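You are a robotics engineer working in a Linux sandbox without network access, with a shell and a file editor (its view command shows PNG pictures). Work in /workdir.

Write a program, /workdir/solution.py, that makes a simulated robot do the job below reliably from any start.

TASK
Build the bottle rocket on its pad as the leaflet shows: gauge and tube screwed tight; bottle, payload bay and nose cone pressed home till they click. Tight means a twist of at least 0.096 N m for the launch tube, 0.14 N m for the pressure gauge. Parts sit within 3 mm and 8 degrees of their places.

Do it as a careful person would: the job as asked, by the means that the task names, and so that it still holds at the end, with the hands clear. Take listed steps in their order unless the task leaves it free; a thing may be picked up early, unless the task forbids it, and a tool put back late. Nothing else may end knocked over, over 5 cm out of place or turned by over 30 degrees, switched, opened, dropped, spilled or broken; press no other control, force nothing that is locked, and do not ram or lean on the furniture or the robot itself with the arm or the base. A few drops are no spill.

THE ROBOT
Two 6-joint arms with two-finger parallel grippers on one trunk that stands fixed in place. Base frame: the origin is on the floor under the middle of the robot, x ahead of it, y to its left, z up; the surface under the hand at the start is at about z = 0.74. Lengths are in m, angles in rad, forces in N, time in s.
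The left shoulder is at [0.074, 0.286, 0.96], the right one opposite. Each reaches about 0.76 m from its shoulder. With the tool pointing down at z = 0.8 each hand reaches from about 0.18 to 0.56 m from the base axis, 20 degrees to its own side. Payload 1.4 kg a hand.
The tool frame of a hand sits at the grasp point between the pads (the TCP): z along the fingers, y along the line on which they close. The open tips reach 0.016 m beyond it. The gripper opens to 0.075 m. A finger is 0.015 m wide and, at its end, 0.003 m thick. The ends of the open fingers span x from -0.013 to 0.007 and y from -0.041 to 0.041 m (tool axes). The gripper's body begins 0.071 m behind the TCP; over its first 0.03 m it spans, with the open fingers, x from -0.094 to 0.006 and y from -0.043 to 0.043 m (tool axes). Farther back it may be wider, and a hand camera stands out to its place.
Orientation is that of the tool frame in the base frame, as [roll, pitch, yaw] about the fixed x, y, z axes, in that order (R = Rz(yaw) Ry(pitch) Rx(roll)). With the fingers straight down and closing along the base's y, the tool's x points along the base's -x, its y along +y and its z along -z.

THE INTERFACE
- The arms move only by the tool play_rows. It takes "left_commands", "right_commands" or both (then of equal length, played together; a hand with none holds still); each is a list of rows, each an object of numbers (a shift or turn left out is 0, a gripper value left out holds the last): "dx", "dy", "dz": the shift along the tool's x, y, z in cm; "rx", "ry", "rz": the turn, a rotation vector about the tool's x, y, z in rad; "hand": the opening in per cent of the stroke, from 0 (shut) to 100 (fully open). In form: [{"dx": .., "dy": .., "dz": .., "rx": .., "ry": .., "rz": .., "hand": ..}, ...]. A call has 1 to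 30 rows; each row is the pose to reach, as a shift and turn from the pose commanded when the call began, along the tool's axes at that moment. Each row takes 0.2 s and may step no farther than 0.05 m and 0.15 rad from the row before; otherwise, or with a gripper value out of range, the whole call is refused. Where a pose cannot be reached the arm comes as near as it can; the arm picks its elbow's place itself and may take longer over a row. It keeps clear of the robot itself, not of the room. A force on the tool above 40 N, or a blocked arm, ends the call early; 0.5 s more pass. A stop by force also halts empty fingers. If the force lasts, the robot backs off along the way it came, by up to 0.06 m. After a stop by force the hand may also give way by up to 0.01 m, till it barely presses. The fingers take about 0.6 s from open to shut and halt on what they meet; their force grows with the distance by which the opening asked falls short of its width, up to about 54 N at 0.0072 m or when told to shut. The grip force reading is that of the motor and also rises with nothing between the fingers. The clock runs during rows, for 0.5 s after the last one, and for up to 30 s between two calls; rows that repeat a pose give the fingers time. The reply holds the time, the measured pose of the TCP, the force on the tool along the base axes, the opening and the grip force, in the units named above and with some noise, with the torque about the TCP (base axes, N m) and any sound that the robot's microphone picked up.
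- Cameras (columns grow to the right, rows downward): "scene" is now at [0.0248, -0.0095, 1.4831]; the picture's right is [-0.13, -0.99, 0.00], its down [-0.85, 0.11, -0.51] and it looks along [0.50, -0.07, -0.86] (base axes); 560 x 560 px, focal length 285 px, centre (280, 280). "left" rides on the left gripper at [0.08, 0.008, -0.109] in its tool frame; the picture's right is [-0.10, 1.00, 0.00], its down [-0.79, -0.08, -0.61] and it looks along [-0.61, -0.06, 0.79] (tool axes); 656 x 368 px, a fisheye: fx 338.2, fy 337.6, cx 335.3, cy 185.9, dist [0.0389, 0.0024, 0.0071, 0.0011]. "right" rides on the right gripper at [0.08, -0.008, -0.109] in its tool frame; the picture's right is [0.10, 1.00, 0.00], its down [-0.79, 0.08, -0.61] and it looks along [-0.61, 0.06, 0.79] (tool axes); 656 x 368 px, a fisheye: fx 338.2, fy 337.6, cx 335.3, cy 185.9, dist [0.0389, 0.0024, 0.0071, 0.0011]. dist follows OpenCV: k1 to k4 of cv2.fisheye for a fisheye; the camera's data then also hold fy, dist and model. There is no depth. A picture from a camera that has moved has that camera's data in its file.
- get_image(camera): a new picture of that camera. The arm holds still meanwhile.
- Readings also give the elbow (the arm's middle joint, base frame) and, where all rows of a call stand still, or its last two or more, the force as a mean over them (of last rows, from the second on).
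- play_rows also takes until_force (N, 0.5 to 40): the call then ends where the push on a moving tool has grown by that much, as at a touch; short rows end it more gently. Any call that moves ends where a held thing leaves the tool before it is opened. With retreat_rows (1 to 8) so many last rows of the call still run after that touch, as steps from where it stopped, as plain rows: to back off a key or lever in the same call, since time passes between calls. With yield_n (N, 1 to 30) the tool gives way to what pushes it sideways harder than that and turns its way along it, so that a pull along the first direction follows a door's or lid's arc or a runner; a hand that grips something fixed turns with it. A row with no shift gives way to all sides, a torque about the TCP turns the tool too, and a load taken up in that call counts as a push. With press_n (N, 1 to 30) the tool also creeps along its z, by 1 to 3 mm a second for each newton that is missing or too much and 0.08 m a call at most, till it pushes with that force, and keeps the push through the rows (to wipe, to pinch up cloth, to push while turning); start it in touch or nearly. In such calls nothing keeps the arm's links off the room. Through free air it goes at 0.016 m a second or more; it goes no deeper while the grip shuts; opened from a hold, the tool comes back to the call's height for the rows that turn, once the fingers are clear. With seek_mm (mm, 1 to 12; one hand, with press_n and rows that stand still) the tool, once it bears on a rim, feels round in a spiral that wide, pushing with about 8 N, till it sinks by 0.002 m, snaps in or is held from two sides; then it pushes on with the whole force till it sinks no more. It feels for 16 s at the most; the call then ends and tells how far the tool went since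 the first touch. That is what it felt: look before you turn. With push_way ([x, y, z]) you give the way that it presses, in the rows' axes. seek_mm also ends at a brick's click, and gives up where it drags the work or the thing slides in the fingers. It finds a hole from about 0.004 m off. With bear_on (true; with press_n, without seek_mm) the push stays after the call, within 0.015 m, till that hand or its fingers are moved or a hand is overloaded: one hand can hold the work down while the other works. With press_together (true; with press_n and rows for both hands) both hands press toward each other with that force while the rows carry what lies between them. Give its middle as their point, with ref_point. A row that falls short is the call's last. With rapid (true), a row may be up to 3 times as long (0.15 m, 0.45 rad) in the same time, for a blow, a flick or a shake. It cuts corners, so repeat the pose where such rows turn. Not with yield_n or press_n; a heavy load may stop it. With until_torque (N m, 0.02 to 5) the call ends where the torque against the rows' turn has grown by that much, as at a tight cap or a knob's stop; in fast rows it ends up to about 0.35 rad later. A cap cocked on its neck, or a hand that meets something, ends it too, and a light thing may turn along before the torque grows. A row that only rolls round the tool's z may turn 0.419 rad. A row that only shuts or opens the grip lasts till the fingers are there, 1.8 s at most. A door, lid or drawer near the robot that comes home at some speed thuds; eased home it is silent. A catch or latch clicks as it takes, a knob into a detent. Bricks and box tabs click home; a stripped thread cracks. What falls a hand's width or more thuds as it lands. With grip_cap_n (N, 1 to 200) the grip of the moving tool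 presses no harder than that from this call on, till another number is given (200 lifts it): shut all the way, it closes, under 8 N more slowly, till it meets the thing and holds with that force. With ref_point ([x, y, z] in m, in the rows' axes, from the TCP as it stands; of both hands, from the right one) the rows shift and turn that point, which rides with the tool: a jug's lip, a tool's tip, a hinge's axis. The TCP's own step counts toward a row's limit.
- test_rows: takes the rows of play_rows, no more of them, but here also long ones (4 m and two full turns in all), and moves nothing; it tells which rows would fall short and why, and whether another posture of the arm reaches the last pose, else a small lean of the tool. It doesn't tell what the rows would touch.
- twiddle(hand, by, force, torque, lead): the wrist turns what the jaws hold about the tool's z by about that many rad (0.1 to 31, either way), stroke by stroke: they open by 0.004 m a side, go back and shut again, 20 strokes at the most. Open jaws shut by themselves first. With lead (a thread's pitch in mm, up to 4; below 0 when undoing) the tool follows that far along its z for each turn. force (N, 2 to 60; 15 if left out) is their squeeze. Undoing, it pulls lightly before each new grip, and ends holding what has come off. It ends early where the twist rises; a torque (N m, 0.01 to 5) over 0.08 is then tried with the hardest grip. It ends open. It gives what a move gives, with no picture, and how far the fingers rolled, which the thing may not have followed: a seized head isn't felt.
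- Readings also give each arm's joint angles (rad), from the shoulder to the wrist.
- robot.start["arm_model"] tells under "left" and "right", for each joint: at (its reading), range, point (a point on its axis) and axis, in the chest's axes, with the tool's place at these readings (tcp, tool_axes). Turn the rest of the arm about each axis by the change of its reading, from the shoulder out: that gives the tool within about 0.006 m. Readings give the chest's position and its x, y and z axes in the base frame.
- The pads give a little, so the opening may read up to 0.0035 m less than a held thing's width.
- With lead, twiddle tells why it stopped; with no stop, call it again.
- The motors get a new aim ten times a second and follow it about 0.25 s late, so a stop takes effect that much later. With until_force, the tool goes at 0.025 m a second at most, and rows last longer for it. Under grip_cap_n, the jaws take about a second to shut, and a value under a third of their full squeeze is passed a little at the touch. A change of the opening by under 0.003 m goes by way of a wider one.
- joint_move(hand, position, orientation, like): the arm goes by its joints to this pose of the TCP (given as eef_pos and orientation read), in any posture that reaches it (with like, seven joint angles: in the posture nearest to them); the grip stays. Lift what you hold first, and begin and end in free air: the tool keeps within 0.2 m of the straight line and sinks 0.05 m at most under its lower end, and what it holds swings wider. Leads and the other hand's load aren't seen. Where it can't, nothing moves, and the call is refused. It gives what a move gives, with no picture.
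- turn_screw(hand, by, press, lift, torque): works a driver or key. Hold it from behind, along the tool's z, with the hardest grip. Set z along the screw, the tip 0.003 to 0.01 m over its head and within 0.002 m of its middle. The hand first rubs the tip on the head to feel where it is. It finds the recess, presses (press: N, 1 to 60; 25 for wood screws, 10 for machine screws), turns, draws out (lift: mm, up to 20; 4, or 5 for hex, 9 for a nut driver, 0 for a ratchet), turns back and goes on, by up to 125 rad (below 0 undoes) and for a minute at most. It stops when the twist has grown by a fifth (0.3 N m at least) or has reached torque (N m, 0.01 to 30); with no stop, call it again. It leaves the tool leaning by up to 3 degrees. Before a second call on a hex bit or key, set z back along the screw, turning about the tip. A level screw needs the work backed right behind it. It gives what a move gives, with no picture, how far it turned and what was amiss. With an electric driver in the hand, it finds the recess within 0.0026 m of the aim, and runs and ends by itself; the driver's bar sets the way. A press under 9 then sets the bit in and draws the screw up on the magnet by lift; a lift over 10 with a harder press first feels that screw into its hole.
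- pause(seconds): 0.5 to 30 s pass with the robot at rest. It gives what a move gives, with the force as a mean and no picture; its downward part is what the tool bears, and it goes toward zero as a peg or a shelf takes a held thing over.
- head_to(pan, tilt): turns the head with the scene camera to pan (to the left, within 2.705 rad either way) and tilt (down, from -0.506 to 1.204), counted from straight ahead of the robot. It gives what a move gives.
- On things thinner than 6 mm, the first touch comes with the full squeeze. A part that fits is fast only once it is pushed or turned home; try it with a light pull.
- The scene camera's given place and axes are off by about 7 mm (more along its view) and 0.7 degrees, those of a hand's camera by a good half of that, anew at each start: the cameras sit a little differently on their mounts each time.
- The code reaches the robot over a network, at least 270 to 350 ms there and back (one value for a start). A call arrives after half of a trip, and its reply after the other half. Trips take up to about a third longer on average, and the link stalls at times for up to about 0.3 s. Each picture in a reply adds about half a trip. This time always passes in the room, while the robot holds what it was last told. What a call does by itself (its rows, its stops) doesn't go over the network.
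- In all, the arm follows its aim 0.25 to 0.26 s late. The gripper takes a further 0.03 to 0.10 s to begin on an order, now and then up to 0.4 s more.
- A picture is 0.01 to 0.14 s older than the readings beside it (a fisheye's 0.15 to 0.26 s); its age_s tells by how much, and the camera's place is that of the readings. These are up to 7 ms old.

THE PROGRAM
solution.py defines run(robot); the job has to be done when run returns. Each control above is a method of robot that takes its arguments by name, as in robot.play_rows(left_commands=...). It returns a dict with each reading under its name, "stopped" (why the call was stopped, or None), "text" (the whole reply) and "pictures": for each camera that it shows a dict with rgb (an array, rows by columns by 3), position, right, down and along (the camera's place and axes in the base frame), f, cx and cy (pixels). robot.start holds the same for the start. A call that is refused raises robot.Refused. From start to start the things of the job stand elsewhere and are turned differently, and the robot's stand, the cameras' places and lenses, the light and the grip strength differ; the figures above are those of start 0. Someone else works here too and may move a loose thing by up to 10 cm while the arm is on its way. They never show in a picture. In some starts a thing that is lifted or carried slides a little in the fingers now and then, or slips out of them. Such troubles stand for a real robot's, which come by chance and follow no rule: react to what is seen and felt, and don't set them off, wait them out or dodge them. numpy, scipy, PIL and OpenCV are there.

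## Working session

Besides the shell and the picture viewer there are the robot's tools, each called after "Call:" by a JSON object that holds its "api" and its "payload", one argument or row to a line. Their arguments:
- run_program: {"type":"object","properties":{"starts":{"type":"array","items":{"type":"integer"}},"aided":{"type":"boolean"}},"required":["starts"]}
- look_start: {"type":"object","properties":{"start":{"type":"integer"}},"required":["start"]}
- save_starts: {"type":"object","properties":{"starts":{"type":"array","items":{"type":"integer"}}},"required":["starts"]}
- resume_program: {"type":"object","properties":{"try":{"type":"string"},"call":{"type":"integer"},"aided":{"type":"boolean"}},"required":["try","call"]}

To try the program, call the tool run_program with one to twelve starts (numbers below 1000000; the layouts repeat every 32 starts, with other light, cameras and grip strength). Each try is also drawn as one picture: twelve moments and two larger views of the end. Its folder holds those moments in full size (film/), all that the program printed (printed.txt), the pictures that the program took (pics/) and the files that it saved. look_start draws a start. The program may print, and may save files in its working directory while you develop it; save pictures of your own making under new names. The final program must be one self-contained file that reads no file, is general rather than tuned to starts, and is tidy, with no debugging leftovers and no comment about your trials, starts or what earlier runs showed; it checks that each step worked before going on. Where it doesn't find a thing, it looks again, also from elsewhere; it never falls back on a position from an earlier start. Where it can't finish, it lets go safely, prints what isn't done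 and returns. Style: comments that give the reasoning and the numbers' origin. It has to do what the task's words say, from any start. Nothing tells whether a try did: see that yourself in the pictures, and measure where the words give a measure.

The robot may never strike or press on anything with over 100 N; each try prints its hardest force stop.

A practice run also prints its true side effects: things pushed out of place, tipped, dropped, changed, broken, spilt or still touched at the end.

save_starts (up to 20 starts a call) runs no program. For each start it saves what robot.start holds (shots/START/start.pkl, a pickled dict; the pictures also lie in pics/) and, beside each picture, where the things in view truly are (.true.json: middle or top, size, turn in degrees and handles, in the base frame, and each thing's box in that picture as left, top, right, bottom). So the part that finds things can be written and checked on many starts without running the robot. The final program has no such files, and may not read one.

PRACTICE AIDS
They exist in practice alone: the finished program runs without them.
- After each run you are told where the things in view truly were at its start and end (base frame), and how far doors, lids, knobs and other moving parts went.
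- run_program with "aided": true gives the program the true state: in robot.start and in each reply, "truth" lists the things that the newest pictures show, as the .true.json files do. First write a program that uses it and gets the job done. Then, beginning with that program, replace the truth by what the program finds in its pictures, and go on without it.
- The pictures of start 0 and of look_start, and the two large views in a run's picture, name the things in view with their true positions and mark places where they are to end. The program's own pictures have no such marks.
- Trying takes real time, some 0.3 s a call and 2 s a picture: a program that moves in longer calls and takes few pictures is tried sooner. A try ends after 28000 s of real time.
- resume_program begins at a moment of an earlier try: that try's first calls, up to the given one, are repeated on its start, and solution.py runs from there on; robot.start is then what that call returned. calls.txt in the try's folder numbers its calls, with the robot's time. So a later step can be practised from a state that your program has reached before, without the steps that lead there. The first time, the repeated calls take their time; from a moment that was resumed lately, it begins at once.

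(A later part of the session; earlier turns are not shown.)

Call:
{"api": "run_program", "payload": {
  "starts": [128,129,131,132,133,134,136,137,148,155,156,157],
  "aided": true
}}

```text
start 128: the program ran to its end; ended at 1402 s after 862 calls; force stops 0; side effects: none; picture: runs/057_start128/film.png
truly, at the start (base frame, m): launch pad middle [0.429, -0.077, 0.761], turned -82.0 degrees; neck seal middle [0.291, -0.08, 0.744], turned -3.0 degrees; release collar middle [0.281, 0.035, 0.763], turned -34.0 degrees; fin can middle [0.348, 0.272, 0.771], turned 133.0 degrees; rocket fin middle [0.381, -0.322, 0.778], turned -68.0 degrees; rocket fin middle [0.42, -0.306, 0.778], turned -68.0 degrees; rocket fin middle [0.459, -0.291, 0.778], turned -68.0 degrees; rocket fin middle [0.498, -0.276, 0.778], turned -68.0 degrees; ballast weight middle [0.294, -0.253, 0.749], turned -143.0 degrees; rolled parachute middle [0.301, -0.423, 0.757], turned 114.0 degrees; launch tube middle [0.534, 0.166, 0.793], turned -56.0 degrees; rocket bottle middle [0.66, -0.091, 0.809], turned -107.0 degrees; payload bay middle [0.585, -0.181, 0.756], turned 7.0 degrees; nose cone middle [0.642, -0.321, 0.786], turned 91.0 degrees; pressure gauge middle [0.64, 0.148, 0.754], turned 8.0 degrees; fin holder middle [0.439, -0.296, 0.747], turned -68.0 degrees
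truly, at the end (base frame, m): launch pad middle [0.428, -0.077, 0.761], turned -83.0 degrees; release collar middle [0.423, -0.04, 0.785], turned -61.0 degrees; fin can middle [0.424, -0.039, 0.831], turned -173.0 degrees; rocket fin middle [0.481, -0.033, 0.844], turned 7.0 degrees; rocket fin middle [0.366, -0.046, 0.844], turned -173.0 degrees; rocket fin middle [0.417, 0.018, 0.844], turned 97.0 degrees; rocket fin middle [0.431, -0.097, 0.844], turned -83.0 degrees; launch tube middle [0.423, -0.039, 0.814], turned -42.0 degrees; rocket bottle middle [0.424, -0.039, 0.86], turned -87.0 degrees; payload bay middle [0.424, -0.039, 0.924], turned 31.0 degrees; nose cone middle [0.424, -0.039, 0.979], turned 130.0 degrees; pressure gauge middle [0.402, -0.153, 0.776], turned 48.0 degrees; fin holder middle [0.436, -0.298, 0.747], turned -68.0 degrees
29 gauge++; 74 screw gauge; 156 tube+; 188 screw tube; 251 seal+; 291 collar+; 331 can+; 370 fin+; 415 fin+; 462 fin++; 525 fin; 525 turn can 96 False++; 610 askew -0.4; 610 bottle+; 659 askew -0.1; 659 bay+; 703 ballast++++; 782 chute+; 815 nose+; 860 askew -0.5 | cpu 102 real 35 min

start 129: the program ran to its end; ended at 1682 s after 1010 calls; force stops 0; side effects: none; picture: runs/057_start129/film.png
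truly, at the start (base frame, m): launch pad middle [0.356, 0.011, 0.761], turned -7.0 degrees; neck seal middle [0.319, 0.14, 0.744], turned 143.0 degrees; release collar middle [0.312, 0.265, 0.763], turned -86.0 degrees; fin can middle [0.343, 0.421, 0.771], turned 103.0 degrees; rocket fin middle [0.256, -0.155, 0.778], turned -94.0 degrees; rocket fin middle [0.298, -0.158, 0.778], turned -94.0 degrees; rocket fin middle [0.34, -0.161, 0.778], turned -94.0 degrees; rocket fin middle [0.381, -0.164, 0.778], turned -94.0 degrees; ballast weight middle [0.204, -0.282, 0.749], turned -134.0 degrees; rolled parachute middle [0.184, -0.022, 0.757], turned -29.0 degrees; launch tube middle [0.497, 0.259, 0.793], turned -68.0 degrees; rocket bottle middle [0.599, 0.371, 0.809], turned 133.0 degrees; payload bay middle [0.461, -0.141, 0.756], turned 87.0 degrees; nose cone middle [0.343, -0.319, 0.786], turned -61.0 degrees; pressure gauge middle [0.452, 0.139, 0.754], turned -143.0 degrees; bottle holder middle [0.479, 0.306, 0.751], turned -68.0 degrees
truly, at the end (base frame, m): launch pad middle [0.356, 0.011, 0.761], turned -7.0 degrees; release collar middle [0.319, 0.015, 0.785], turned -96.0 degrees; fin can middle [0.319, 0.016, 0.831], turned 83.0 degrees; rocket fin middle [0.326, 0.074, 0.844], turned 83.0 degrees; rocket fin middle [0.377, 0.009, 0.844], turned -7.0 degrees; rocket fin middle [0.312, -0.042, 0.844], turned -97.0 degrees; rocket fin middle [0.261, 0.023, 0.844], turned 173.0 degrees; launch tube middle [0.319, 0.016, 0.814], turned -67.0 degrees; rocket bottle middle [0.319, 0.016, 0.86], turned 78.0 degrees; payload bay middle [0.319, 0.016, 0.924], turned 114.0 degrees; nose cone middle [0.319, 0.016, 0.979], turned 56.0 degrees; pressure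 gauge middle [0.424, -0.032, 0.776], turned -132.0 degrees
29 aside chute; 38 !the chute is not where it was; 38 gauge; 39 !the left arm was stopped: out of reach; 39 gauge+; 72 screw gauge; 163 tube+; 193 screw tube; 256 seal+; 302 !the seal does not sit in its place; 302 seal; 313 !the left arm was stopped: stopped in row 4 (left hand): the held th; 316 aside seal; 316 !no way to bring the seal to its place; 319 seal+; 327 !the seal does not sit in the hand as it did; 367 !the seal does not sit in its place; 415 seal; 426 !the right arm was stopped: stopped in row 4 (right hand): the held ; 434 collar+; 481 can+; 520 fin+; 573 fin++; 641 fin+; 687 fin; 687 turn can 87 False+; 752 askew -0.5; 752 bottle+; 801 askew -0.1; 801 bay+; 848 ballast+; 883 chute; 883 seek chute; 904 !no way to bring the chute to its place; 904 chute; 904 seek chute+; 962 nose+; 1008 askew -0.3 | cpu 160 real 41 min

start 131: the program ran to its end; ended at 1563 s after 974 calls; force stops 0; side effects: none; picture: runs/057_start131/film.png
truly, at the start (base frame, m): launch pad middle [0.477, -0.017, 0.761], turned 159.0 degrees; neck seal middle [0.275, 0.134, 0.744], turned -58.0 degrees; release collar middle [0.26, 0.017, 0.763], turned -67.0 degrees; fin can middle [0.27, 0.224, 0.771], turned 106.0 degrees; rocket fin middle [0.346, -0.251, 0.778], turned -60.0 degrees; rocket fin middle [0.382, -0.23, 0.778], turned -60.0 degrees; rocket fin middle [0.418, -0.209, 0.778], turned -60.0 degrees; rocket fin middle [0.455, -0.188, 0.778], turned -60.0 degrees; ballast weight middle [0.569, -0.274, 0.749], turned 126.0 degrees; rolled parachute middle [0.501, -0.332, 0.757], turned 92.0 degrees; launch tube middle [0.38, 0.163, 0.793], turned -105.0 degrees; rocket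 bottle middle [0.451, 0.21, 0.809], turned -32.0 degrees; payload bay middle [0.554, -0.181, 0.756], turned -105.0 degrees; nose cone middle [0.259, -0.247, 0.786], turned -101.0 degrees; pressure gauge middle [0.527, 0.37, 0.754], turned 7.0 degrees; fin holder middle [0.399, -0.218, 0.747], turned -60.0 degrees
truly, at the end (base frame, m): launch pad middle [0.477, -0.017, 0.761], turned 159.0 degrees; release collar middle [0.512, -0.03, 0.785], turned -105.0 degrees; fin can middle [0.513, -0.03, 0.831], turned -20.0 degrees; rocket fin middle [0.532, 0.024, 0.844], turned 70.0 degrees; rocket fin middle [0.458, -0.01, 0.844], turned 158.0 degrees; rocket fin middle [0.567, -0.05, 0.844], turned -20.0 degrees; rocket fin middle [0.493, -0.085, 0.844], turned -110.0 degrees; launch tube middle [0.512, -0.03, 0.814], turned -91.0 degrees; rocket bottle middle [0.513, -0.03, 0.86], turned -58.0 degrees; payload bay middle [0.513, -0.03, 0.924], turned -88.0 degrees; nose cone middle [0.513, -0.03, 0.979], turned -57.0 degrees; pressure gauge middle [0.421, 0.041, 0.776], turned 1.0 degrees
29 gauge+; 60 screw gauge; 142 tube+; 177 screw tube; 253 seal; 274 !the seal is no longer between the fingers; 274 seek seal+; 318 collar+; 363 can+; 403 fin; 403 turn can -18 False+++; 512 fin+; 560 fin; 560 turn can 90 False+++; 673 fin; 673 turn can -163 False; 695 turn can -33 False+; 760 askew -0.9; 760 bottle+; 810 askew -0.4; 810 bay+; 850 ballast+; 886 chute+; 922 nose+; 972 askew 0.1 | cpu 105 real 38 min

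start 132: the program ran to its end; ended at 1522 s after 982 calls; force stops 0; side effects: none; picture: runs/057_start132/film.png
truly, at the start (base frame, m): launch pad middle [0.406, 0.054, 0.761], turned -93.0 degrees; neck seal middle [0.559, -0.006, 0.744], turned 157.0 degrees; release collar middle [0.281, -0.129, 0.763], turned 116.0 degrees; fin can middle [0.268, 0.211, 0.771], turned -78.0 degrees; rocket fin middle [0.381, -0.229, 0.778], turned -58.0 degrees; rocket fin middle [0.417, -0.207, 0.778], turned -58.0 degrees; rocket fin middle [0.453, -0.185, 0.778], turned -58.0 degrees; rocket fin middle [0.488, -0.163, 0.778], turned -58.0 degrees; ballast weight middle [0.247, -0.224, 0.749], turned -4.0 degrees; rolled parachute middle [0.366, -0.31, 0.757], turned -109.0 degrees; launch tube middle [0.546, 0.273, 0.793], turned -130.0 degrees; rocket bottle middle [0.406, 0.398, 0.809], turned 91.0 degrees; payload bay middle [0.578, -0.201, 0.756], turned -76.0 degrees; nose cone middle [0.355, -0.403, 0.786], turned 166.0 degrees; pressure gauge middle [0.319, 0.326, 0.754], turned 107.0 degrees; fin holder middle [0.433, -0.194, 0.747], turned -58.0 degrees
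truly, at the end (base frame, m): launch pad middle [0.406, 0.054, 0.761], turned -93.0 degrees; release collar middle [0.409, 0.091, 0.785], turned 157.0 degrees; fin can middle [0.409, 0.091, 0.831], turned -2.0 degrees; rocket fin middle [0.411, 0.149, 0.844], turned 88.0 degrees; rocket fin middle [0.406, 0.033, 0.844], turned -92.0 degrees; rocket fin middle [0.467, 0.089, 0.844], turned -2.0 degrees; rocket fin middle [0.351, 0.093, 0.844], turned 178.0 degrees; launch tube middle [0.408, 0.091, 0.814], turned -123.0 degrees; rocket bottle middle [0.409, 0.091, 0.86], turned 50.0 degrees; payload bay middle [0.409, 0.091, 0.924], turned -37.0 degrees; nose cone middle [0.409, 0.091, 0.979], turned -61.0 degrees; pressure gauge middle [0.367, -0.016, 0.776], turned 130.0 degrees
29 gauge+; 57 screw gauge; 140 tube+; 170 screw tube; 221 seal+; 244 !the seal is no longer between the fingers; 286 collar+; 330 can+; 368 fin+++; 460 fin; 460 turn can 42 False+; 528 fin++; 595 fin; 595 turn can 91 False+++++; 747 askew -17.4; 747 turn can 17 False; 765 askew 0.3; 765 bottle+; 818 askew -0.0; 818 bay+; 858 ballast+; 895 chute+; 931 nose+; 980 askew 0.7 | cpu 107 real 39 min

start 133: the program ran to its end; ended at 1474 s after 950 calls; force stops 0; side effects: none; picture: runs/057_start133/film.png
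truly, at the start (base frame, m): launch pad middle [0.493, 0.071, 0.761], turned -9.0 degrees; neck seal middle [0.393, 0.256, 0.744], turned 21.0 degrees; release collar middle [0.717, 0.167, 0.763], turned 113.0 degrees; fin can middle [0.417, 0.356, 0.771], turned 90.0 degrees; rocket fin middle [0.381, -0.148, 0.778], turned -114.0 degrees; rocket fin middle [0.42, -0.165, 0.778], turned -114.0 degrees; rocket fin middle [0.458, -0.182, 0.778], turned -114.0 degrees; rocket fin middle [0.497, -0.199, 0.778], turned -114.0 degrees; ballast weight middle [0.359, -0.311, 0.749], turned -116.0 degrees; rolled parachute middle [0.693, 0.06, 0.757], turned -80.0 degrees; launch tube middle [0.58, 0.305, 0.793], turned -94.0 degrees; rocket bottle middle [0.572, 0.213, 0.809], turned -70.0 degrees; payload bay middle [0.598, -0.359, 0.756], turned 7.0 degrees; nose cone middle [0.641, -0.26, 0.786], turned -102.0 degrees; pressure gauge middle [0.491, 0.496, 0.754], turned -99.0 degrees; fin holder middle [0.44, -0.171, 0.747], turned -114.0 degrees
truly, at the end (base frame, m): launch pad middle [0.493, 0.071, 0.761], turned -9.0 degrees; release collar middle [0.457, 0.077, 0.785], turned 73.0 degrees; fin can middle [0.457, 0.077, 0.831], turned 171.0 degrees; rocket fin middle [0.514, 0.068, 0.844], turned -9.0 degrees; rocket fin middle [0.466, 0.134, 0.844], turned 81.0 degrees; rocket fin middle [0.4, 0.086, 0.844], turned 171.0 degrees; rocket fin middle [0.448, 0.02, 0.844], turned -99.0 degrees; launch tube middle [0.456, 0.077, 0.814], turned -79.0 degrees; rocket bottle middle [0.457, 0.077, 0.86], turned -94.0 degrees; payload bay middle [0.457, 0.077, 0.924], turned 60.0 degrees; nose cone middle [0.457, 0.077, 0.979], turned -61.0 degrees; pressure gauge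 middle [0.559, 0.025, 0.776], turned -123.0 degrees
29 gauge+; 58 screw gauge; 180 tube+; 210 screw tube; 273 seal+; 313 collar; 313 aside bottle++; 380 can+; 418 fin+; 464 fin; 464 turn can -26 False+++; 560 fin; 560 turn can -90 False++; 644 fin; 644 turn can -92 False+; 707 askew 0.1; 707 bottle+; 759 askew 0.6; 759 bay+; 798 ballast+; 837 chute++; 903 nose+; 948 askew 0.4 | cpu 95 real 35 min

start 134: the program ran to its end; ended at 1286 s after 799 calls; force stops 0; side effects: none; picture: runs/057_start134/film.png
truly, at the start (base frame, m): launch pad middle [0.452, -0.107, 0.761], turned 15.0 degrees; neck seal middle [0.62, 0.118, 0.744], turned 73.0 degrees; release collar middle [0.339, 0.089, 0.763], turned -85.0 degrees; fin can middle [0.489, 0.058, 0.771], turned 3.0 degrees; rocket fin middle [0.321, -0.303, 0.778], turned -115.0 degrees; rocket fin middle [0.359, -0.321, 0.778], turned -115.0 degrees; rocket fin middle [0.397, -0.338, 0.778], turned -115.0 degrees; rocket fin middle [0.435, -0.356, 0.778], turned -115.0 degrees; ballast weight middle [0.346, -0.502, 0.749], turned -86.0 degrees; rolled parachute middle [0.604, -0.256, 0.757], turned 112.0 degrees; launch tube middle [0.505, 0.161, 0.793], turned -94.0 degrees; rocket bottle middle [0.26, -0.06, 0.809], turned -168.0 degrees; payload bay middle [0.521, -0.26, 0.756], turned 165.0 degrees; nose cone middle [0.53, -0.405, 0.786], turned 153.0 degrees; pressure gauge middle [0.346, 0.176, 0.754], turned 159.0 degrees; fin holder middle [0.379, -0.327, 0.747], turned -115.0 degrees
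truly, at the end (base frame, m): launch pad middle [0.452, -0.107, 0.761], turned 15.0 degrees; release collar middle [0.416, -0.117, 0.785], turned -142.0 degrees; fin can middle [0.416, -0.117, 0.831], turned 15.0 degrees; rocket fin middle [0.43, -0.173, 0.844], turned -75.0 degrees; rocket fin middle [0.359, -0.131, 0.844], turned -165.0 degrees; rocket fin middle [0.472, -0.102, 0.844], turned 15.0 degrees; rocket fin middle [0.4, -0.061, 0.844], turned 105.0 degrees; launch tube middle [0.416, -0.116, 0.814], turned -125.0 degrees; rocket bottle middle [0.416, -0.117, 0.86], turned 171.0 degrees; payload bay middle [0.416, -0.117, 0.924], turned -168.0 degrees; nose cone middle [0.416, -0.117, 0.979], turned -159.0 degrees; pressure gauge middle [0.531, -0.122, 0.776], turned 177.0 degrees; fin holder middle [0.374, -0.325, 0.747], turned -115.0 degrees
29 gauge+; 59 screw gauge; 156 tube+; 189 screw tube; 245 seal+; 286 collar+; 330 can+; 370 fin+; 414 fin+; 462 fin+; 509 fin+; 556 askew -35.8; 556 turn can 36 False; 575 askew -0.1; 575 bottle+; 622 askew 0.4; 622 bay+; 668 ballast+; 705 chute+; 741 nose; 744 !the nose is not where it was; 744 seek nose+; 797 askew 0.3 | cpu 99 real 31 min

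start 136: the program ran to its end; ended at 1406 s after 847 calls; force stops 0; side effects: none; picture: runs/057_start136/film.png
truly, at the start (base frame, m): launch pad middle [0.373, -0.061, 0.761], turned -178.0 degrees; neck seal middle [0.397, 0.122, 0.744], turned -142.0 degrees; release collar middle [0.52, 0.331, 0.763], turned -20.0 degrees; fin can middle [0.267, 0.237, 0.771], turned -24.0 degrees; rocket fin middle [0.337, -0.202, 0.778], turned -101.0 degrees; rocket fin middle [0.379, -0.21, 0.778], turned -101.0 degrees; rocket fin middle [0.42, -0.218, 0.778], turned -101.0 degrees; rocket fin middle [0.461, -0.225, 0.778], turned -101.0 degrees; ballast weight middle [0.331, -0.371, 0.749], turned -124.0 degrees; rolled parachute middle [0.265, -0.239, 0.757], turned 115.0 degrees; launch tube middle [0.502, 0.139, 0.793], turned -89.0 degrees; rocket bottle middle [0.638, 0.117, 0.809], turned -136.0 degrees; payload bay middle [0.597, -0.264, 0.756], turned -172.0 degrees; nose cone middle [0.434, -0.399, 0.786], turned 64.0 degrees; pressure gauge middle [0.291, 0.099, 0.754], turned -70.0 degrees; fin holder middle [0.4, -0.211, 0.747], turned -101.0 degrees
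truly, at the end (base frame, m): launch pad middle [0.372, -0.06, 0.761], turned -178.0 degrees; release collar middle [0.411, -0.059, 0.785], turned -18.0 degrees; fin can middle [0.411, -0.059, 0.831], turned 92.0 degrees; rocket fin middle [0.469, -0.056, 0.844], turned 2.0 degrees; rocket fin middle [0.408, -0.001, 0.844], turned 92.0 degrees; rocket fin middle [0.412, -0.117, 0.844], turned -88.0 degrees; rocket fin middle [0.353, -0.061, 0.844], turned -178.0 degrees; launch tube middle [0.41, -0.059, 0.814], turned -78.0 degrees; rocket bottle middle [0.411, -0.059, 0.86], turned -161.0 degrees; payload bay middle [0.411, -0.059, 0.924], turned -137.0 degrees; nose cone middle [0.411, -0.059, 0.979], turned 115.0 degrees; pressure gauge middle [0.299, -0.028, 0.776], turned -39.0 degrees
29 gauge+; 55 screw gauge; 128 tube+; 160 screw tube; 221 seal+; 263 collar; 276 !the collar is no longer between the fingers; 276 seek collar; 294 !the left arm was stopped: stopped in row 7 (left hand): the held th; 298 collar; 298 seek collar+; 370 can; 377 !the can has moved; 389 can+; 426 fin+; 469 fin+; 513 fin; 513 turn can 76 False+; 574 fin; 574 turn can 91 False+; 637 askew 0.3; 637 bottle+; 687 askew 0.1; 687 bay+; 730 ballast+; 764 chute+; 801 nose+; 845 askew 0.4 | cpu 106 real 33 min

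start 137: the program ran to its end; ended at 2209 s after 1411 calls; force stops 0; side effects: br fin2 is still touched; picture: runs/057_start137/film.png
truly, at the start (base frame, m): launch pad middle [0.563, 0.011, 0.761], turned 11.0 degrees; neck seal middle [0.383, 0.072, 0.744], turned -26.0 degrees; release collar middle [0.518, 0.206, 0.763], turned 52.0 degrees; fin can middle [0.41, 0.257, 0.771], turned -174.0 degrees; rocket fin middle [0.379, -0.229, 0.778], turned -101.0 degrees; rocket fin middle [0.42, -0.238, 0.778], turned -101.0 degrees; rocket fin middle [0.461, -0.246, 0.778], turned -101.0 degrees; rocket fin middle [0.503, -0.254, 0.778], turned -101.0 degrees; ballast weight middle [0.572, -0.404, 0.749], turned -3.0 degrees; rolled parachute middle [0.573, -0.272, 0.757], turned -68.0 degrees; launch tube middle [0.656, 0.234, 0.793], turned -112.0 degrees; rocket bottle middle [0.509, 0.347, 0.809], turned -3.0 degrees; payload bay middle [0.485, -0.386, 0.756], turned 160.0 degrees; nose cone middle [0.581, -0.19, 0.786], turned 89.0 degrees; pressure gauge middle [0.42, 0.15, 0.754], turned -94.0 degrees; fin holder middle [0.441, -0.239, 0.747], turned -101.0 degrees
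truly, at the end (base frame, m): launch pad middle [0.604, 0.151, 0.761], turned -48.0 degrees; release collar middle [0.58, 0.178, 0.785], turned 161.0 degrees; fin can middle [0.58, 0.178, 0.831], turned 42.0 degrees; rocket fin middle [0.623, 0.217, 0.844], turned 42.0 degrees; rocket fin middle [0.542, 0.221, 0.844], turned 132.0 degrees; rocket fin middle [0.537, 0.137, 0.9], turned -139.0 degrees; rocket fin middle [0.501, -0.255, 0.778], turned -101.0 degrees; ballast weight middle [0.572, -0.404, 0.749], turned -3.0 degrees; rolled parachute middle [0.573, -0.272, 0.757], turned -68.0 degrees; launch tube middle [0.579, 0.179, 0.814], turned -157.0 degrees; rocket bottle middle [0.509, 0.347, 0.809], turned -3.0 degrees; payload bay middle [0.485, -0.386, 0.756], turned 160.0 degrees; nose cone middle [0.581, -0.19, 0.786], turned 89.0 degrees; pressure gauge middle [0.626, 0.073, 0.776], turned 149.0 degrees; bottle holder middle [0.695, 0.289, 0.751], turned -103.0 degrees; fin holder middle [0.44, -0.239, 0.747], turned -101.0 degrees
29 gauge; 44 !the gauge is no longer between the fingers; 44 seek gauge++; 93 screw gauge; 270 tube+; 307 screw tube; 391 seal+; 438 !the seal does not sit in its place; 438 seal; 454 !the left arm was stopped: stopped in row 6 (left hand): the held th; 482 !the left arm was stopped: stopped in row 8 (left hand): the held th; 493 seek seal; 514 !the seal has moved; 514 seal; 514 !no way to bring the seal to its place; 517 collar++; 548 !the tube is not where it was; 552 collar+++++++++++; 618 !out of the left arm's reach; 619 aside collar+; 629 collar; 631 !the collar has moved; 673 !the collar is no longer between the fingers; 673 seek collar+; 725 !the tube is not where it was; 729 collar+; 744 aside collar+; 758 collar++; 804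 !the tube is not where it was; 850 can+; 892 fin+++; 972 fin; 972 turn can -83 False; 989 turn can -23 False++++++++++++; 1245 !the fin does not go in; 1249 fin++++; 1352 fin; 1352 turn can -91 False; 1368 turn can -31 False+; END Enough() | cpu 172 real 56 min

start 148: the program ran to its end; ended at 1500 s after 992 calls; force stops 0; side effects: none; picture: runs/057_start148/film.png
truly, at the start (base frame, m): launch pad middle [0.505, -0.065, 0.761], turned -93.0 degrees; neck seal middle [0.664, 0.3, 0.744], turned -107.0 degrees; release collar middle [0.373, 0.084, 0.763], turned 5.0 degrees; fin can middle [0.409, 0.263, 0.771], turned -1.0 degrees; rocket fin middle [0.411, -0.259, 0.778], turned -88.0 degrees; rocket fin middle [0.453, -0.258, 0.778], turned -88.0 degrees; rocket fin middle [0.495, -0.257, 0.778], turned -88.0 degrees; rocket fin middle [0.537, -0.256, 0.778], turned -88.0 degrees; ballast weight middle [0.495, -0.351, 0.749], turned -16.0 degrees; rolled parachute middle [0.414, -0.449, 0.757], turned 32.0 degrees; launch tube middle [0.53, 0.206, 0.793], turned -87.0 degrees; rocket bottle middle [0.676, 0.034, 0.809], turned -92.0 degrees; payload bay middle [0.653, -0.046, 0.756], turned 166.0 degrees; nose cone middle [0.638, -0.423, 0.786], turned -149.0 degrees; pressure gauge middle [0.349, -0.018, 0.754], turned 2.0 degrees; fin holder middle [0.474, -0.255, 0.747], turned -88.0 degrees
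truly, at the end (base frame, m): launch pad middle [0.504, -0.065, 0.761], turned -94.0 degrees; release collar middle [0.507, -0.027, 0.785], turned -5.0 degrees; fin can middle [0.507, -0.027, 0.831], turned 176.0 degrees; rocket fin middle [0.565, -0.028, 0.844], turned 3.0 degrees; rocket fin middle [0.511, 0.031, 0.844], turned 86.0 degrees; rocket fin middle [0.503, -0.085, 0.844], turned -94.0 degrees; rocket fin middle [0.45, -0.022, 0.844], turned 176.0 degrees; launch tube middle [0.507, -0.027, 0.814], turned -83.0 degrees; rocket bottle middle [0.507, -0.027, 0.86], turned -113.0 degrees; payload bay middle [0.507, -0.027, 0.924], turned 124.0 degrees; nose cone middle [0.507, -0.027, 0.979], turned -106.0 degrees; pressure gauge middle [0.465, -0.135, 0.776], turned 19.0 degrees
29 gauge++; 68 screw gauge; 151 tube+; 186 screw tube; 254 seal; 275 !the seal is no longer between the fingers; 275 seek seal+; 331 collar+; 374 can; 377 !the can has moved; 377 can+; 416 fin+; 466 fin+; 514 fin; 514 turn can 77 False+++++; 657 fin; 657 turn can 93 False; 676 turn can 24 False+; 739 askew 0.2; 739 bottle+; 791 askew -0.3; 791 bay; 807 !the bay does not sit in the hand as it did; 815 aside bay+; 828 bay+; 871 ballast+; 907 chute; 910 !the chute has moved; 910 chute+; 945 nose+; 990 askew -0.2 | cpu 110 real 39 min

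start 155: the program ran to its end; ended at 1332 s after 816 calls; force stops 0; side effects: none; picture: runs/057_start155/film.png
truly, at the start (base frame, m): launch pad middle [0.406, -0.078, 0.761], turned -1.0 degrees; neck seal middle [0.594, -0.024, 0.744], turned -53.0 degrees; release collar middle [0.745, 0.137, 0.763], turned 179.0 degrees; fin can middle [0.333, 0.271, 0.771], turned -65.0 degrees; rocket fin middle [0.392, -0.234, 0.778], turned -105.0 degrees; rocket fin middle [0.433, -0.245, 0.778], turned -105.0 degrees; rocket fin middle [0.474, -0.255, 0.778], turned -105.0 degrees; rocket fin middle [0.514, -0.266, 0.778], turned -105.0 degrees; ballast weight middle [0.42, -0.379, 0.749], turned 5.0 degrees; rolled parachute middle [0.307, -0.292, 0.757], turned -115.0 degrees; launch tube middle [0.451, 0.054, 0.793], turned -112.0 degrees; rocket bottle middle [0.652, 0.054, 0.809], turned -130.0 degrees; payload bay middle [0.598, -0.244, 0.756], turned -30.0 degrees; nose cone middle [0.63, -0.134, 0.786], turned -14.0 degrees; pressure gauge middle [0.47, 0.335, 0.754], turned 66.0 degrees; fin holder middle [0.454, -0.248, 0.747], turned -105.0 degrees
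truly, at the end (base frame, m): launch pad middle [0.406, -0.078, 0.761], turned -1.0 degrees; release collar middle [0.369, -0.077, 0.785], turned 168.0 degrees; fin can middle [0.369, -0.078, 0.831], turned -1.0 degrees; rocket fin middle [0.427, -0.079, 0.844], turned -1.0 degrees; rocket fin middle [0.369, -0.02, 0.844], turned 89.0 degrees; rocket fin middle [0.368, -0.136, 0.844], turned -91.0 degrees; rocket fin middle [0.311, -0.077, 0.844], turned 179.0 degrees; launch tube middle [0.368, -0.078, 0.814], turned -81.0 degrees; rocket bottle middle [0.369, -0.078, 0.86], turned -161.0 degrees; payload bay middle [0.369, -0.078, 0.924], turned 2.0 degrees; nose cone middle [0.369, -0.078, 0.979], turned 3.0 degrees; pressure gauge middle [0.478, -0.115, 0.776], turned 67.0 degrees
29 gauge++; 78 screw gauge; 158 tube+; 193 screw tube; 248 seal+; 291 collar+; 337 can+; 377 fin+; 426 fin+; 471 fin; 471 turn can 90 False+; 538 fin; 603 askew 0.5; 603 bottle+; 650 askew 0.3; 650 bay+; 698 ballast+; 731 chute+; 767 nose+; 814 askew 0.4 | cpu 85 real 32 min

start 156: the program ran to its end; ended at 1755 s after 1043 calls; force stops 0; side effects: none; picture: runs/057_start156/film.png
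truly, at the start (base frame, m): launch pad middle [0.396, -0.047, 0.761], turned -11.0 degrees; neck seal middle [0.572, -0.021, 0.744], turned 6.0 degrees; release collar middle [0.228, 0.126, 0.763], turned -67.0 degrees; fin can middle [0.395, 0.367, 0.771], turned -74.0 degrees; rocket fin middle [0.289, -0.213, 0.778], turned -89.0 degrees; rocket fin middle [0.331, -0.213, 0.778], turned -89.0 degrees; rocket fin middle [0.373, -0.212, 0.778], turned -89.0 degrees; rocket fin middle [0.415, -0.212, 0.778], turned -89.0 degrees; ballast weight middle [0.215, 0.01, 0.749], turned -26.0 degrees; rolled parachute middle [0.217, -0.167, 0.757], turned -41.0 degrees; launch tube middle [0.576, 0.225, 0.793], turned -55.0 degrees; rocket bottle middle [0.236, 0.406, 0.809], turned 143.0 degrees; payload bay middle [0.386, 0.15, 0.756], turned 68.0 degrees; nose cone middle [0.462, -0.317, 0.786], turned 65.0 degrees; pressure gauge middle [0.318, 0.254, 0.754], turned -28.0 degrees; fin holder middle [0.352, -0.21, 0.747], turned -89.0 degrees
truly, at the end (base frame, m): launch pad middle [0.396, -0.047, 0.761], turned -11.0 degrees; release collar middle [0.36, -0.04, 0.785], turned -168.0 degrees; fin can middle [0.36, -0.041, 0.831], turned -100.0 degrees; rocket fin middle [0.35, -0.098, 0.844], turned -100.0 degrees; rocket fin middle [0.303, -0.03, 0.844], turned 170.0 degrees; rocket fin middle [0.417, -0.05, 0.844], turned -10.0 degrees; rocket fin middle [0.37, 0.017, 0.844], turned 80.0 degrees; launch tube middle [0.359, -0.04, 0.814], turned -61.0 degrees; rocket bottle middle [0.36, -0.041, 0.86], turned 151.0 degrees; payload bay middle [0.36, -0.041, 0.924], turned 45.0 degrees; nose cone middle [0.36, -0.041, 0.979], turned 116.0 degrees; pressure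 gauge middle [0.461, -0.095, 0.776], turned -178.0 degrees; fin holder middle [0.349, -0.21, 0.747], turned -89.0 degrees
29 aside ballast+; 54 gauge+; 87 screw gauge; 177 tube++; 225 screw tube; 283 seal+; 312 !the seal is no longer between the fingers; 370 !the seal does not sit in its place; 370 seal; 385 !the left arm was stopped: stopped in row 4 (left hand): the held th; 388 seal+; 423 !the seal does not sit in its place; 423 seal; 436 !the right arm was stopped: stopped in row 4 (right hand): the held ; 458 !the seal is not where it was; 476 !the right arm was stopped: stopped in row 4 (right hand): the held ; 479 seal+; 512 collar+; 555 can+; 597 fin++; 667 fin+; 715 fin+; 759 fin+; 809 askew 7.7; 809 turn can -8 False; 827 askew 0.4; 827 bottle+; 879 bay+; 920 ballast+; 961 chute+; 995 nose+; 1041 askew 0.9 | cpu 135 real 40 min

start 157: the program ran to its end; ended at 1766 s after 1123 calls; force stops 0; side effects: none; picture: runs/057_start157/film.png
truly, at the start (base frame, m): launch pad middle [0.44, -0.101, 0.761], turned -91.0 degrees; neck seal middle [0.426, 0.1, 0.744], turned 160.0 degrees; release collar middle [0.304, -0.015, 0.763], turned 85.0 degrees; fin can middle [0.363, 0.289, 0.771], turned 115.0 degrees; rocket fin middle [0.442, -0.336, 0.778], turned -71.0 degrees; rocket fin middle [0.481, -0.322, 0.778], turned -71.0 degrees; rocket fin middle [0.521, -0.308, 0.778], turned -71.0 degrees; rocket fin middle [0.561, -0.294, 0.778], turned -71.0 degrees; ballast weight middle [0.311, -0.415, 0.749], turned -46.0 degrees; rolled parachute middle [0.317, -0.212, 0.757], turned 24.0 degrees; launch tube middle [0.562, 0.136, 0.793], turned -80.0 degrees; rocket bottle middle [0.689, 0.131, 0.809], turned 141.0 degrees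; payload bay middle [0.613, -0.062, 0.756], turned 60.0 degrees; nose cone middle [0.469, -0.503, 0.786], turned 98.0 degrees; pressure gauge middle [0.294, 0.079, 0.754], turned 172.0 degrees; bottle holder middle [0.554, 0.185, 0.751], turned -80.0 degrees
truly, at the end (base frame, m): launch pad middle [0.439, -0.101, 0.761], turned -91.0 degrees; release collar middle [0.44, -0.064, 0.785], turned 88.0 degrees; fin can middle [0.44, -0.063, 0.831], turned -91.0 degrees; rocket fin middle [0.382, -0.063, 0.844], turned 179.0 degrees; rocket fin middle [0.498, -0.064, 0.844], turned -1.0 degrees; rocket fin middle [0.44, -0.121, 0.844], turned -91.0 degrees; rocket fin middle [0.441, -0.005, 0.844], turned 89.0 degrees; launch tube middle [0.44, -0.064, 0.814], turned -59.0 degrees; rocket bottle middle [0.44, -0.063, 0.86], turned 107.0 degrees; payload bay middle [0.44, -0.063, 0.924], turned 29.0 degrees; nose cone middle [0.44, -0.063, 0.979], turned 159.0 degrees; pressure gauge middle [0.403, -0.173, 0.776], turned -158.0 degrees
29 gauge; 31 !the gauge is not where it was; 31 seek gauge+; 74 screw gauge; 155 tube+; 187 screw tube; 244 seal++; 295 !the seal is no longer between the fingers; 295 seal; 301 seek seal; 330 !the right arm was stopped: stopped in row 4 (right hand): the held ; 335 seal+; 389 !the seal does not sit in its place; 439 seal; 449 !the right arm was stopped: stopped in row 4 (right hand): the held ; 452 aside seal; 452 !no way to bring the seal to its place; 455 seal+; 480 collar+; 522 can+; 561 fin++; 632 fin+; 676 fin++; 740 fin; 740 turn can -92 False; 758 turn can -2 False+++++; 895 askew -0.5; 895 bottle+; 950 askew -0.7; 950 bay+; 999 ballast+; 1039 chute+; 1075 nose+; 1121 askew -0.4 | cpu 151 real 43 min
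```

```bash
cd /workdir; awk -F'[][]' '$2>=391 && $2<=552' runs/057_start137/log.txt | cut -c1-190
```

```text
[391] look l | tube 1.22 e[ 2.6  6.3 -0.4] t0/0
[391] home? tube [-0.1 -0.1  0.4] lean 0.1 score 1.22
[391] mark
[391] === seal
[391] leg 3.6 right tilt 40 goal
[395] look r | seal 0.80 e[ 1.   4.9 -0.3] t0/0
[401] look r | seal 0.88 e[ 1.1  5.  -0.3] t0/0
[404] gap 31.0
[406] look r | seal 0.80 e[0.7 4.4 1. ] t0/0
[406] leg 2.7 right tilt 39 goal
[408] look r | seal 0.80 e[1.9 4.6 0.9] t1/0 | tube 1.43 e[ 2.9  6.1 -0.1] t0/0
[410] helper worth 2.0 far 0.25
[411] aligned seal aside [0. 0. 0.]
[412] look r | seal 0.77 e[1.8 6.1 0.6] t0/0 | tube 0.85 e[ 2.8  6.1 -0.1] t0/0
[413] look l | seal 0.72 e[2.4 6.4 0.3] t0/0 | tube 1.32 e[ 2.9  6.  -0. ] t0/0
[414]   to 88.5 h 85.6 off [ 0.4 -2. ] [-0.2  0.4  0.1] F [3.4 2.  1. ] 
[415]   to 86.5 h 85.2 off [-0.3 -0. ] [-0.1  0.4  0.2] F [ 0.  -0.2  0.4] 
[416] look r | seal 0.78 e[2.5 6.4 0.5] t0/1 | tube 1.13 e[2.9 6.1 0. ] t0/0
[417] look l | seal 0.59 e[2.6 6.4 0.5] t0/1 | tube 1.28 e[2.9 6.1 0. ] t0/0
[418]   to 84.5 h 83.4 off [-0.4  0.3] [0.1 0.1 0.3] F [0.6 0.  0.8] 
[419]   to 82.5 h 82.7 off [ 0.1 -0.7] [0.1 0.1 0.2] F [-4.5 -2.7 -0.3] 
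[420]   to 80.5 h 81.5 off [-0.4  0.8] [ 0.2 -0.1  0.3] F [ 0.4 -1.3  0.3] 
[421]   to 78.5 h 80.8 off [0. 1.] [ 0.3 -0.2  0.3] F [ 0.1 -0.3  0.9] 
[422]   to 76.5 h 79.0 off [-0.3  0.6] [ 0.2 -0.1  0.3] F [ 0.2 -0.2  1.1] 
[423]   to 74.5 h 76.2 off [-0.2  0.6] [ 0.3 -0.2  0.3] F [-1.2 -0.9  0. ] 
[424]   to 72.5 h 75.2 off [0.1 0.7] [ 0.  -0.5 -0. ] F [ 0.9 -0.3  1.3] 
[425]   to 70.5 h 72.7 off [0.6 0.7] [ 0.  -0.5 -0. ] F [ 0.6 -1.6 -0.2] 
[426]   to 64.8 h 71.1 off [0.7 1.9] [ 0.2 -0.7  0. ] F [4.4 1.5 2.2] 
[427]   to 60.7 h 68.8 off [1.  1.2] [ 0.3 -0.8 -0.1] F [-0.3 -0.3  1.7] 
[431] look l | seal nan e[  3.3   6.1 -64.7] t0/9
[432] look r | seal nan e[  3.2   6.3 -64.7] t0/9
[432] home? seal [-0. -0.  3.] lean 0.0 score nan
[432] helper worth 2.6 far 0.2
[434] look l | seal -0.53 e[  3.2   6.2 -64.7] t0/9
[435] look r | seal nan e[  3.3   6.2 -64.7] t0/9
[435] home? seal [0. 0. 3.] lean 0.0 score -0.53
[435] helper worth 2.7 far 0.2
[437] look l | seal -0.52 e[  3.2   6.2 -64.6] t0/9
[438] look r | seal -0.50 e[  3.2   6.1 -64.7] t0/9
[438] home? seal [0. 0. 3.] lean 0.0 score -0.50
[438]   find seal [(-0.17, [0.53, 0.01]), (0.24, [0.53, 0.01]), (0.29, [0.53, 0.01]), (0.31, [0.53, 0.01]), (0.35, [0.53, 0.01]), (0.35, [0.53, 0.01]), (0.37, [0.53, 0.01]), (0.42, [0.53, 0.
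[438] TROUBLE the seal does not sit in its place
[438] === seal
[438] home? seal [ 1.4  1.4 68.3] lean 10.4 score 0.41
[438] leg 3.2 left tilt 50 goal
[441] look l | seal 0.77 e[2.6 7.2 0.7] t10/9
[447] look l | seal 0.64 e[2.6 7.  0.7] t10/9
[451] gap 32.4
[453] look l | seal 0.35 e[0.1 7.3 2. ] t9/10
[453] leg 2.7 left tilt 49 goal
[454]   >> stopped in row 6 (left hand): the held thing left the tool; the commanded pose is now the measured one
[454] TROUBLE the left arm was stopped: stopped in row 6 (left hand): the held thing left the tool; the commanded pose is now the measured one
[457] look l | seal -0.24 e[ 3.1  2.3 35.2] t3/11
[459] === seal
[459] home? seal [0. 0. 0.] lean 0.0 score nan
[459] helper worth 2.7 far 0.2
[462] look l | seal -0.26 e[ 11.2   0.2 -65.7] t0/11
[462] home? seal [0. 0. 0.] lean 0.0 score -0.26
[462] helper worth 2.7 far 0.2
[464] look l | seal -0.22 e[ 11.2   0.2 -65.7] t0/11
[465] look r | seal 0.12 e[ 10.9  -0.  -71.3] t0/11
[465] home? seal [-0.3 -0.  -5.6] lean 0.4 score 0.12
[465]   find seal [(0.02, [0.53, 0.01]), (-0.1, [0.53, 0.01]), (0.09, [0.53, 0.01]), (0.18, [0.53, 0.01]), (0.47, [0.53, 0.01]), (0.46, [0.53, 0.01]), (0.32, [0.53, 0.01]), (0.28, [0.53, 0.0
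[465] home? seal [-4.   7.4 65.8] lean 11.5 score 0.46
[465] leg 3.8 left tilt 60 goal
[468] look l | seal 0.58 e[ 3.9  4.1 -0. ] t11/11
[476] look l | seal 0.43 e[3.7 4.6 0.2] t11/11
[479] gap 32.4
[481]   reconsider seal 118 9 [24. 19. 14. 18. 14. 23.  0.  0.  0.]
[481] look l | seal 0.42 e[2.8 5.6 1. ] t11/10
[481] leg 4.0 left tilt 64 goal
[482]   >> stopped in row 8 (left hand): the held thing left the tool; the commanded pose is now the measured one
[482] TROUBLE the left arm was stopped: stopped in row 8 (left hand): the held thing left the tool; the commanded pose is now the measured one
[485] look l | seal -0.29 e[  8.6   2.1 100.1] t4/0
[487] === seal
[487] home? seal [0. 0. 0.] lean 0.0 score nan
[487] helper worth 2.7 far 0.2
[490] look l | seal 0.13 e[16.7 -2.7 -5.9] t0/0
[490] home? seal [-0.4  0.3 -6.3] lean 0.5 score 0.13
[490] helper worth 2.3 far 0.2
[492] look l | seal 0.16 e[16.6 -2.7 -5.9] t0/0
[493] look r | seal 0.19 e[16.7 -2.9 -6.2] t0/0
[493] home? seal [-0.5  0.1 -6.5] lean 0.3 score 0.19
[493]   find seal [(0.34, [0.53, 0.01]), (-0.28, [0.53, 0.01]), (-0.28, [0.53, 0.01]), (-0.14, [0.53, 0.01]), (-0.28, [0.53, 0.01]), (-0.26, [0.53, 0.01]), (-0.3, [0.53, 0.01]), (-0.33, [0.5
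[493] === seek seal
[511]   find seal [(0.34, [0.53, 0.01]), (-0.24, [0.53, 0.01]), (-0.18, [0.53, 0.01]), (-0.2, [0.53, 0.01]), (-0.21, [0.53, 0.01]), (-0.25, [0.53, 0.01]), (-0.24, [0.53, 0.01]), (-0.24, [0.5
[511] leg 9.7 right tilt 50 goal
[514] look r | seal 0.37 e[102.5  -1.8  -7.9] t89/0
[514] TROUBLE the seal has moved
[514] === seal
[514] TROUBLE no way to bring the seal to its place
[514] === seal
[514] home? seal [0. 0. 0.] lean 0.0 score nan
[514] helper worth 2.7 far 0.2
[516] look l | seal 0.33 e[17.1 -2.8 -1.2] t0/0
[517] look r | seal nan e[17.1 -2.8 -1.2] t0/0
[517] home? seal [ 0.1  0.  -1.6] lean 0.3 score 0.33
[517] mark
[517] === collar
[517] leg 2.6 left tilt 30 goal
[520] look l | collar 0.97 e[1.1 7.  0.1] t0/0
[527] look l | collar 0.97 e[1.1 7.  0.1] t0/0
[530] gap 46.8
[532] look l | collar 0.99 e[2.3 7.1 0.6] t0/1
[532] leg 2.6 left tilt 29 goal
[534] look l | collar 0.97 e[3.1 5.2 0.5] t1/1 | tube 0.54 e[17.  -2.9  0.2] t0/0
[539] helper worth 2.3 far 0.25
[540] aligned collar aside [0. 0. 0.]
[541] look l | collar 0.75 e[10.3  1.5 -5.9] t1/47 | tube 0.53 e[17.  -2.9  0.2] t0/0
[542] look r | collar 0.38 e[ 9.3  1.5 -5.8] t1/48 | tube -0.25 e[17.  -2.9  0.2] t0/0
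[543]   to 37.1 h 64.9 off [ 6.  -5.2] [-1.3 -2.1 -0.2] F [-7.2  4.7  9.5] 
[544]   to 34.7 h 64.7 off [ 7.2 -4.6] [-1.7 -2.8 -0.1] F [ 0.1  1.4 10.2] 
[546] aligned collar aside [-0.7  0.6  0. ]
[547] look l | collar 0.72 e[11.9  1.1 -5.4] t6/49 | tube -0.20 e[16.6 -3.1  0.2] t0/0
[548] look r | collar 0.41 e[10.9  1.1 -5.4] t6/50 | tube -0.26 e[16.6 -3.   0.2] t0/0
[548] TROUBLE the tube is not where it was
[551] look l | collar 0.75 e[ 9.8  1.3 -3.7] t5/45
[552] look r | collar 0.17 e[ 9.6  1.4 -3.6] t5/45
[552] === collar
[552] leg 3.2 left tilt 26 goal
```

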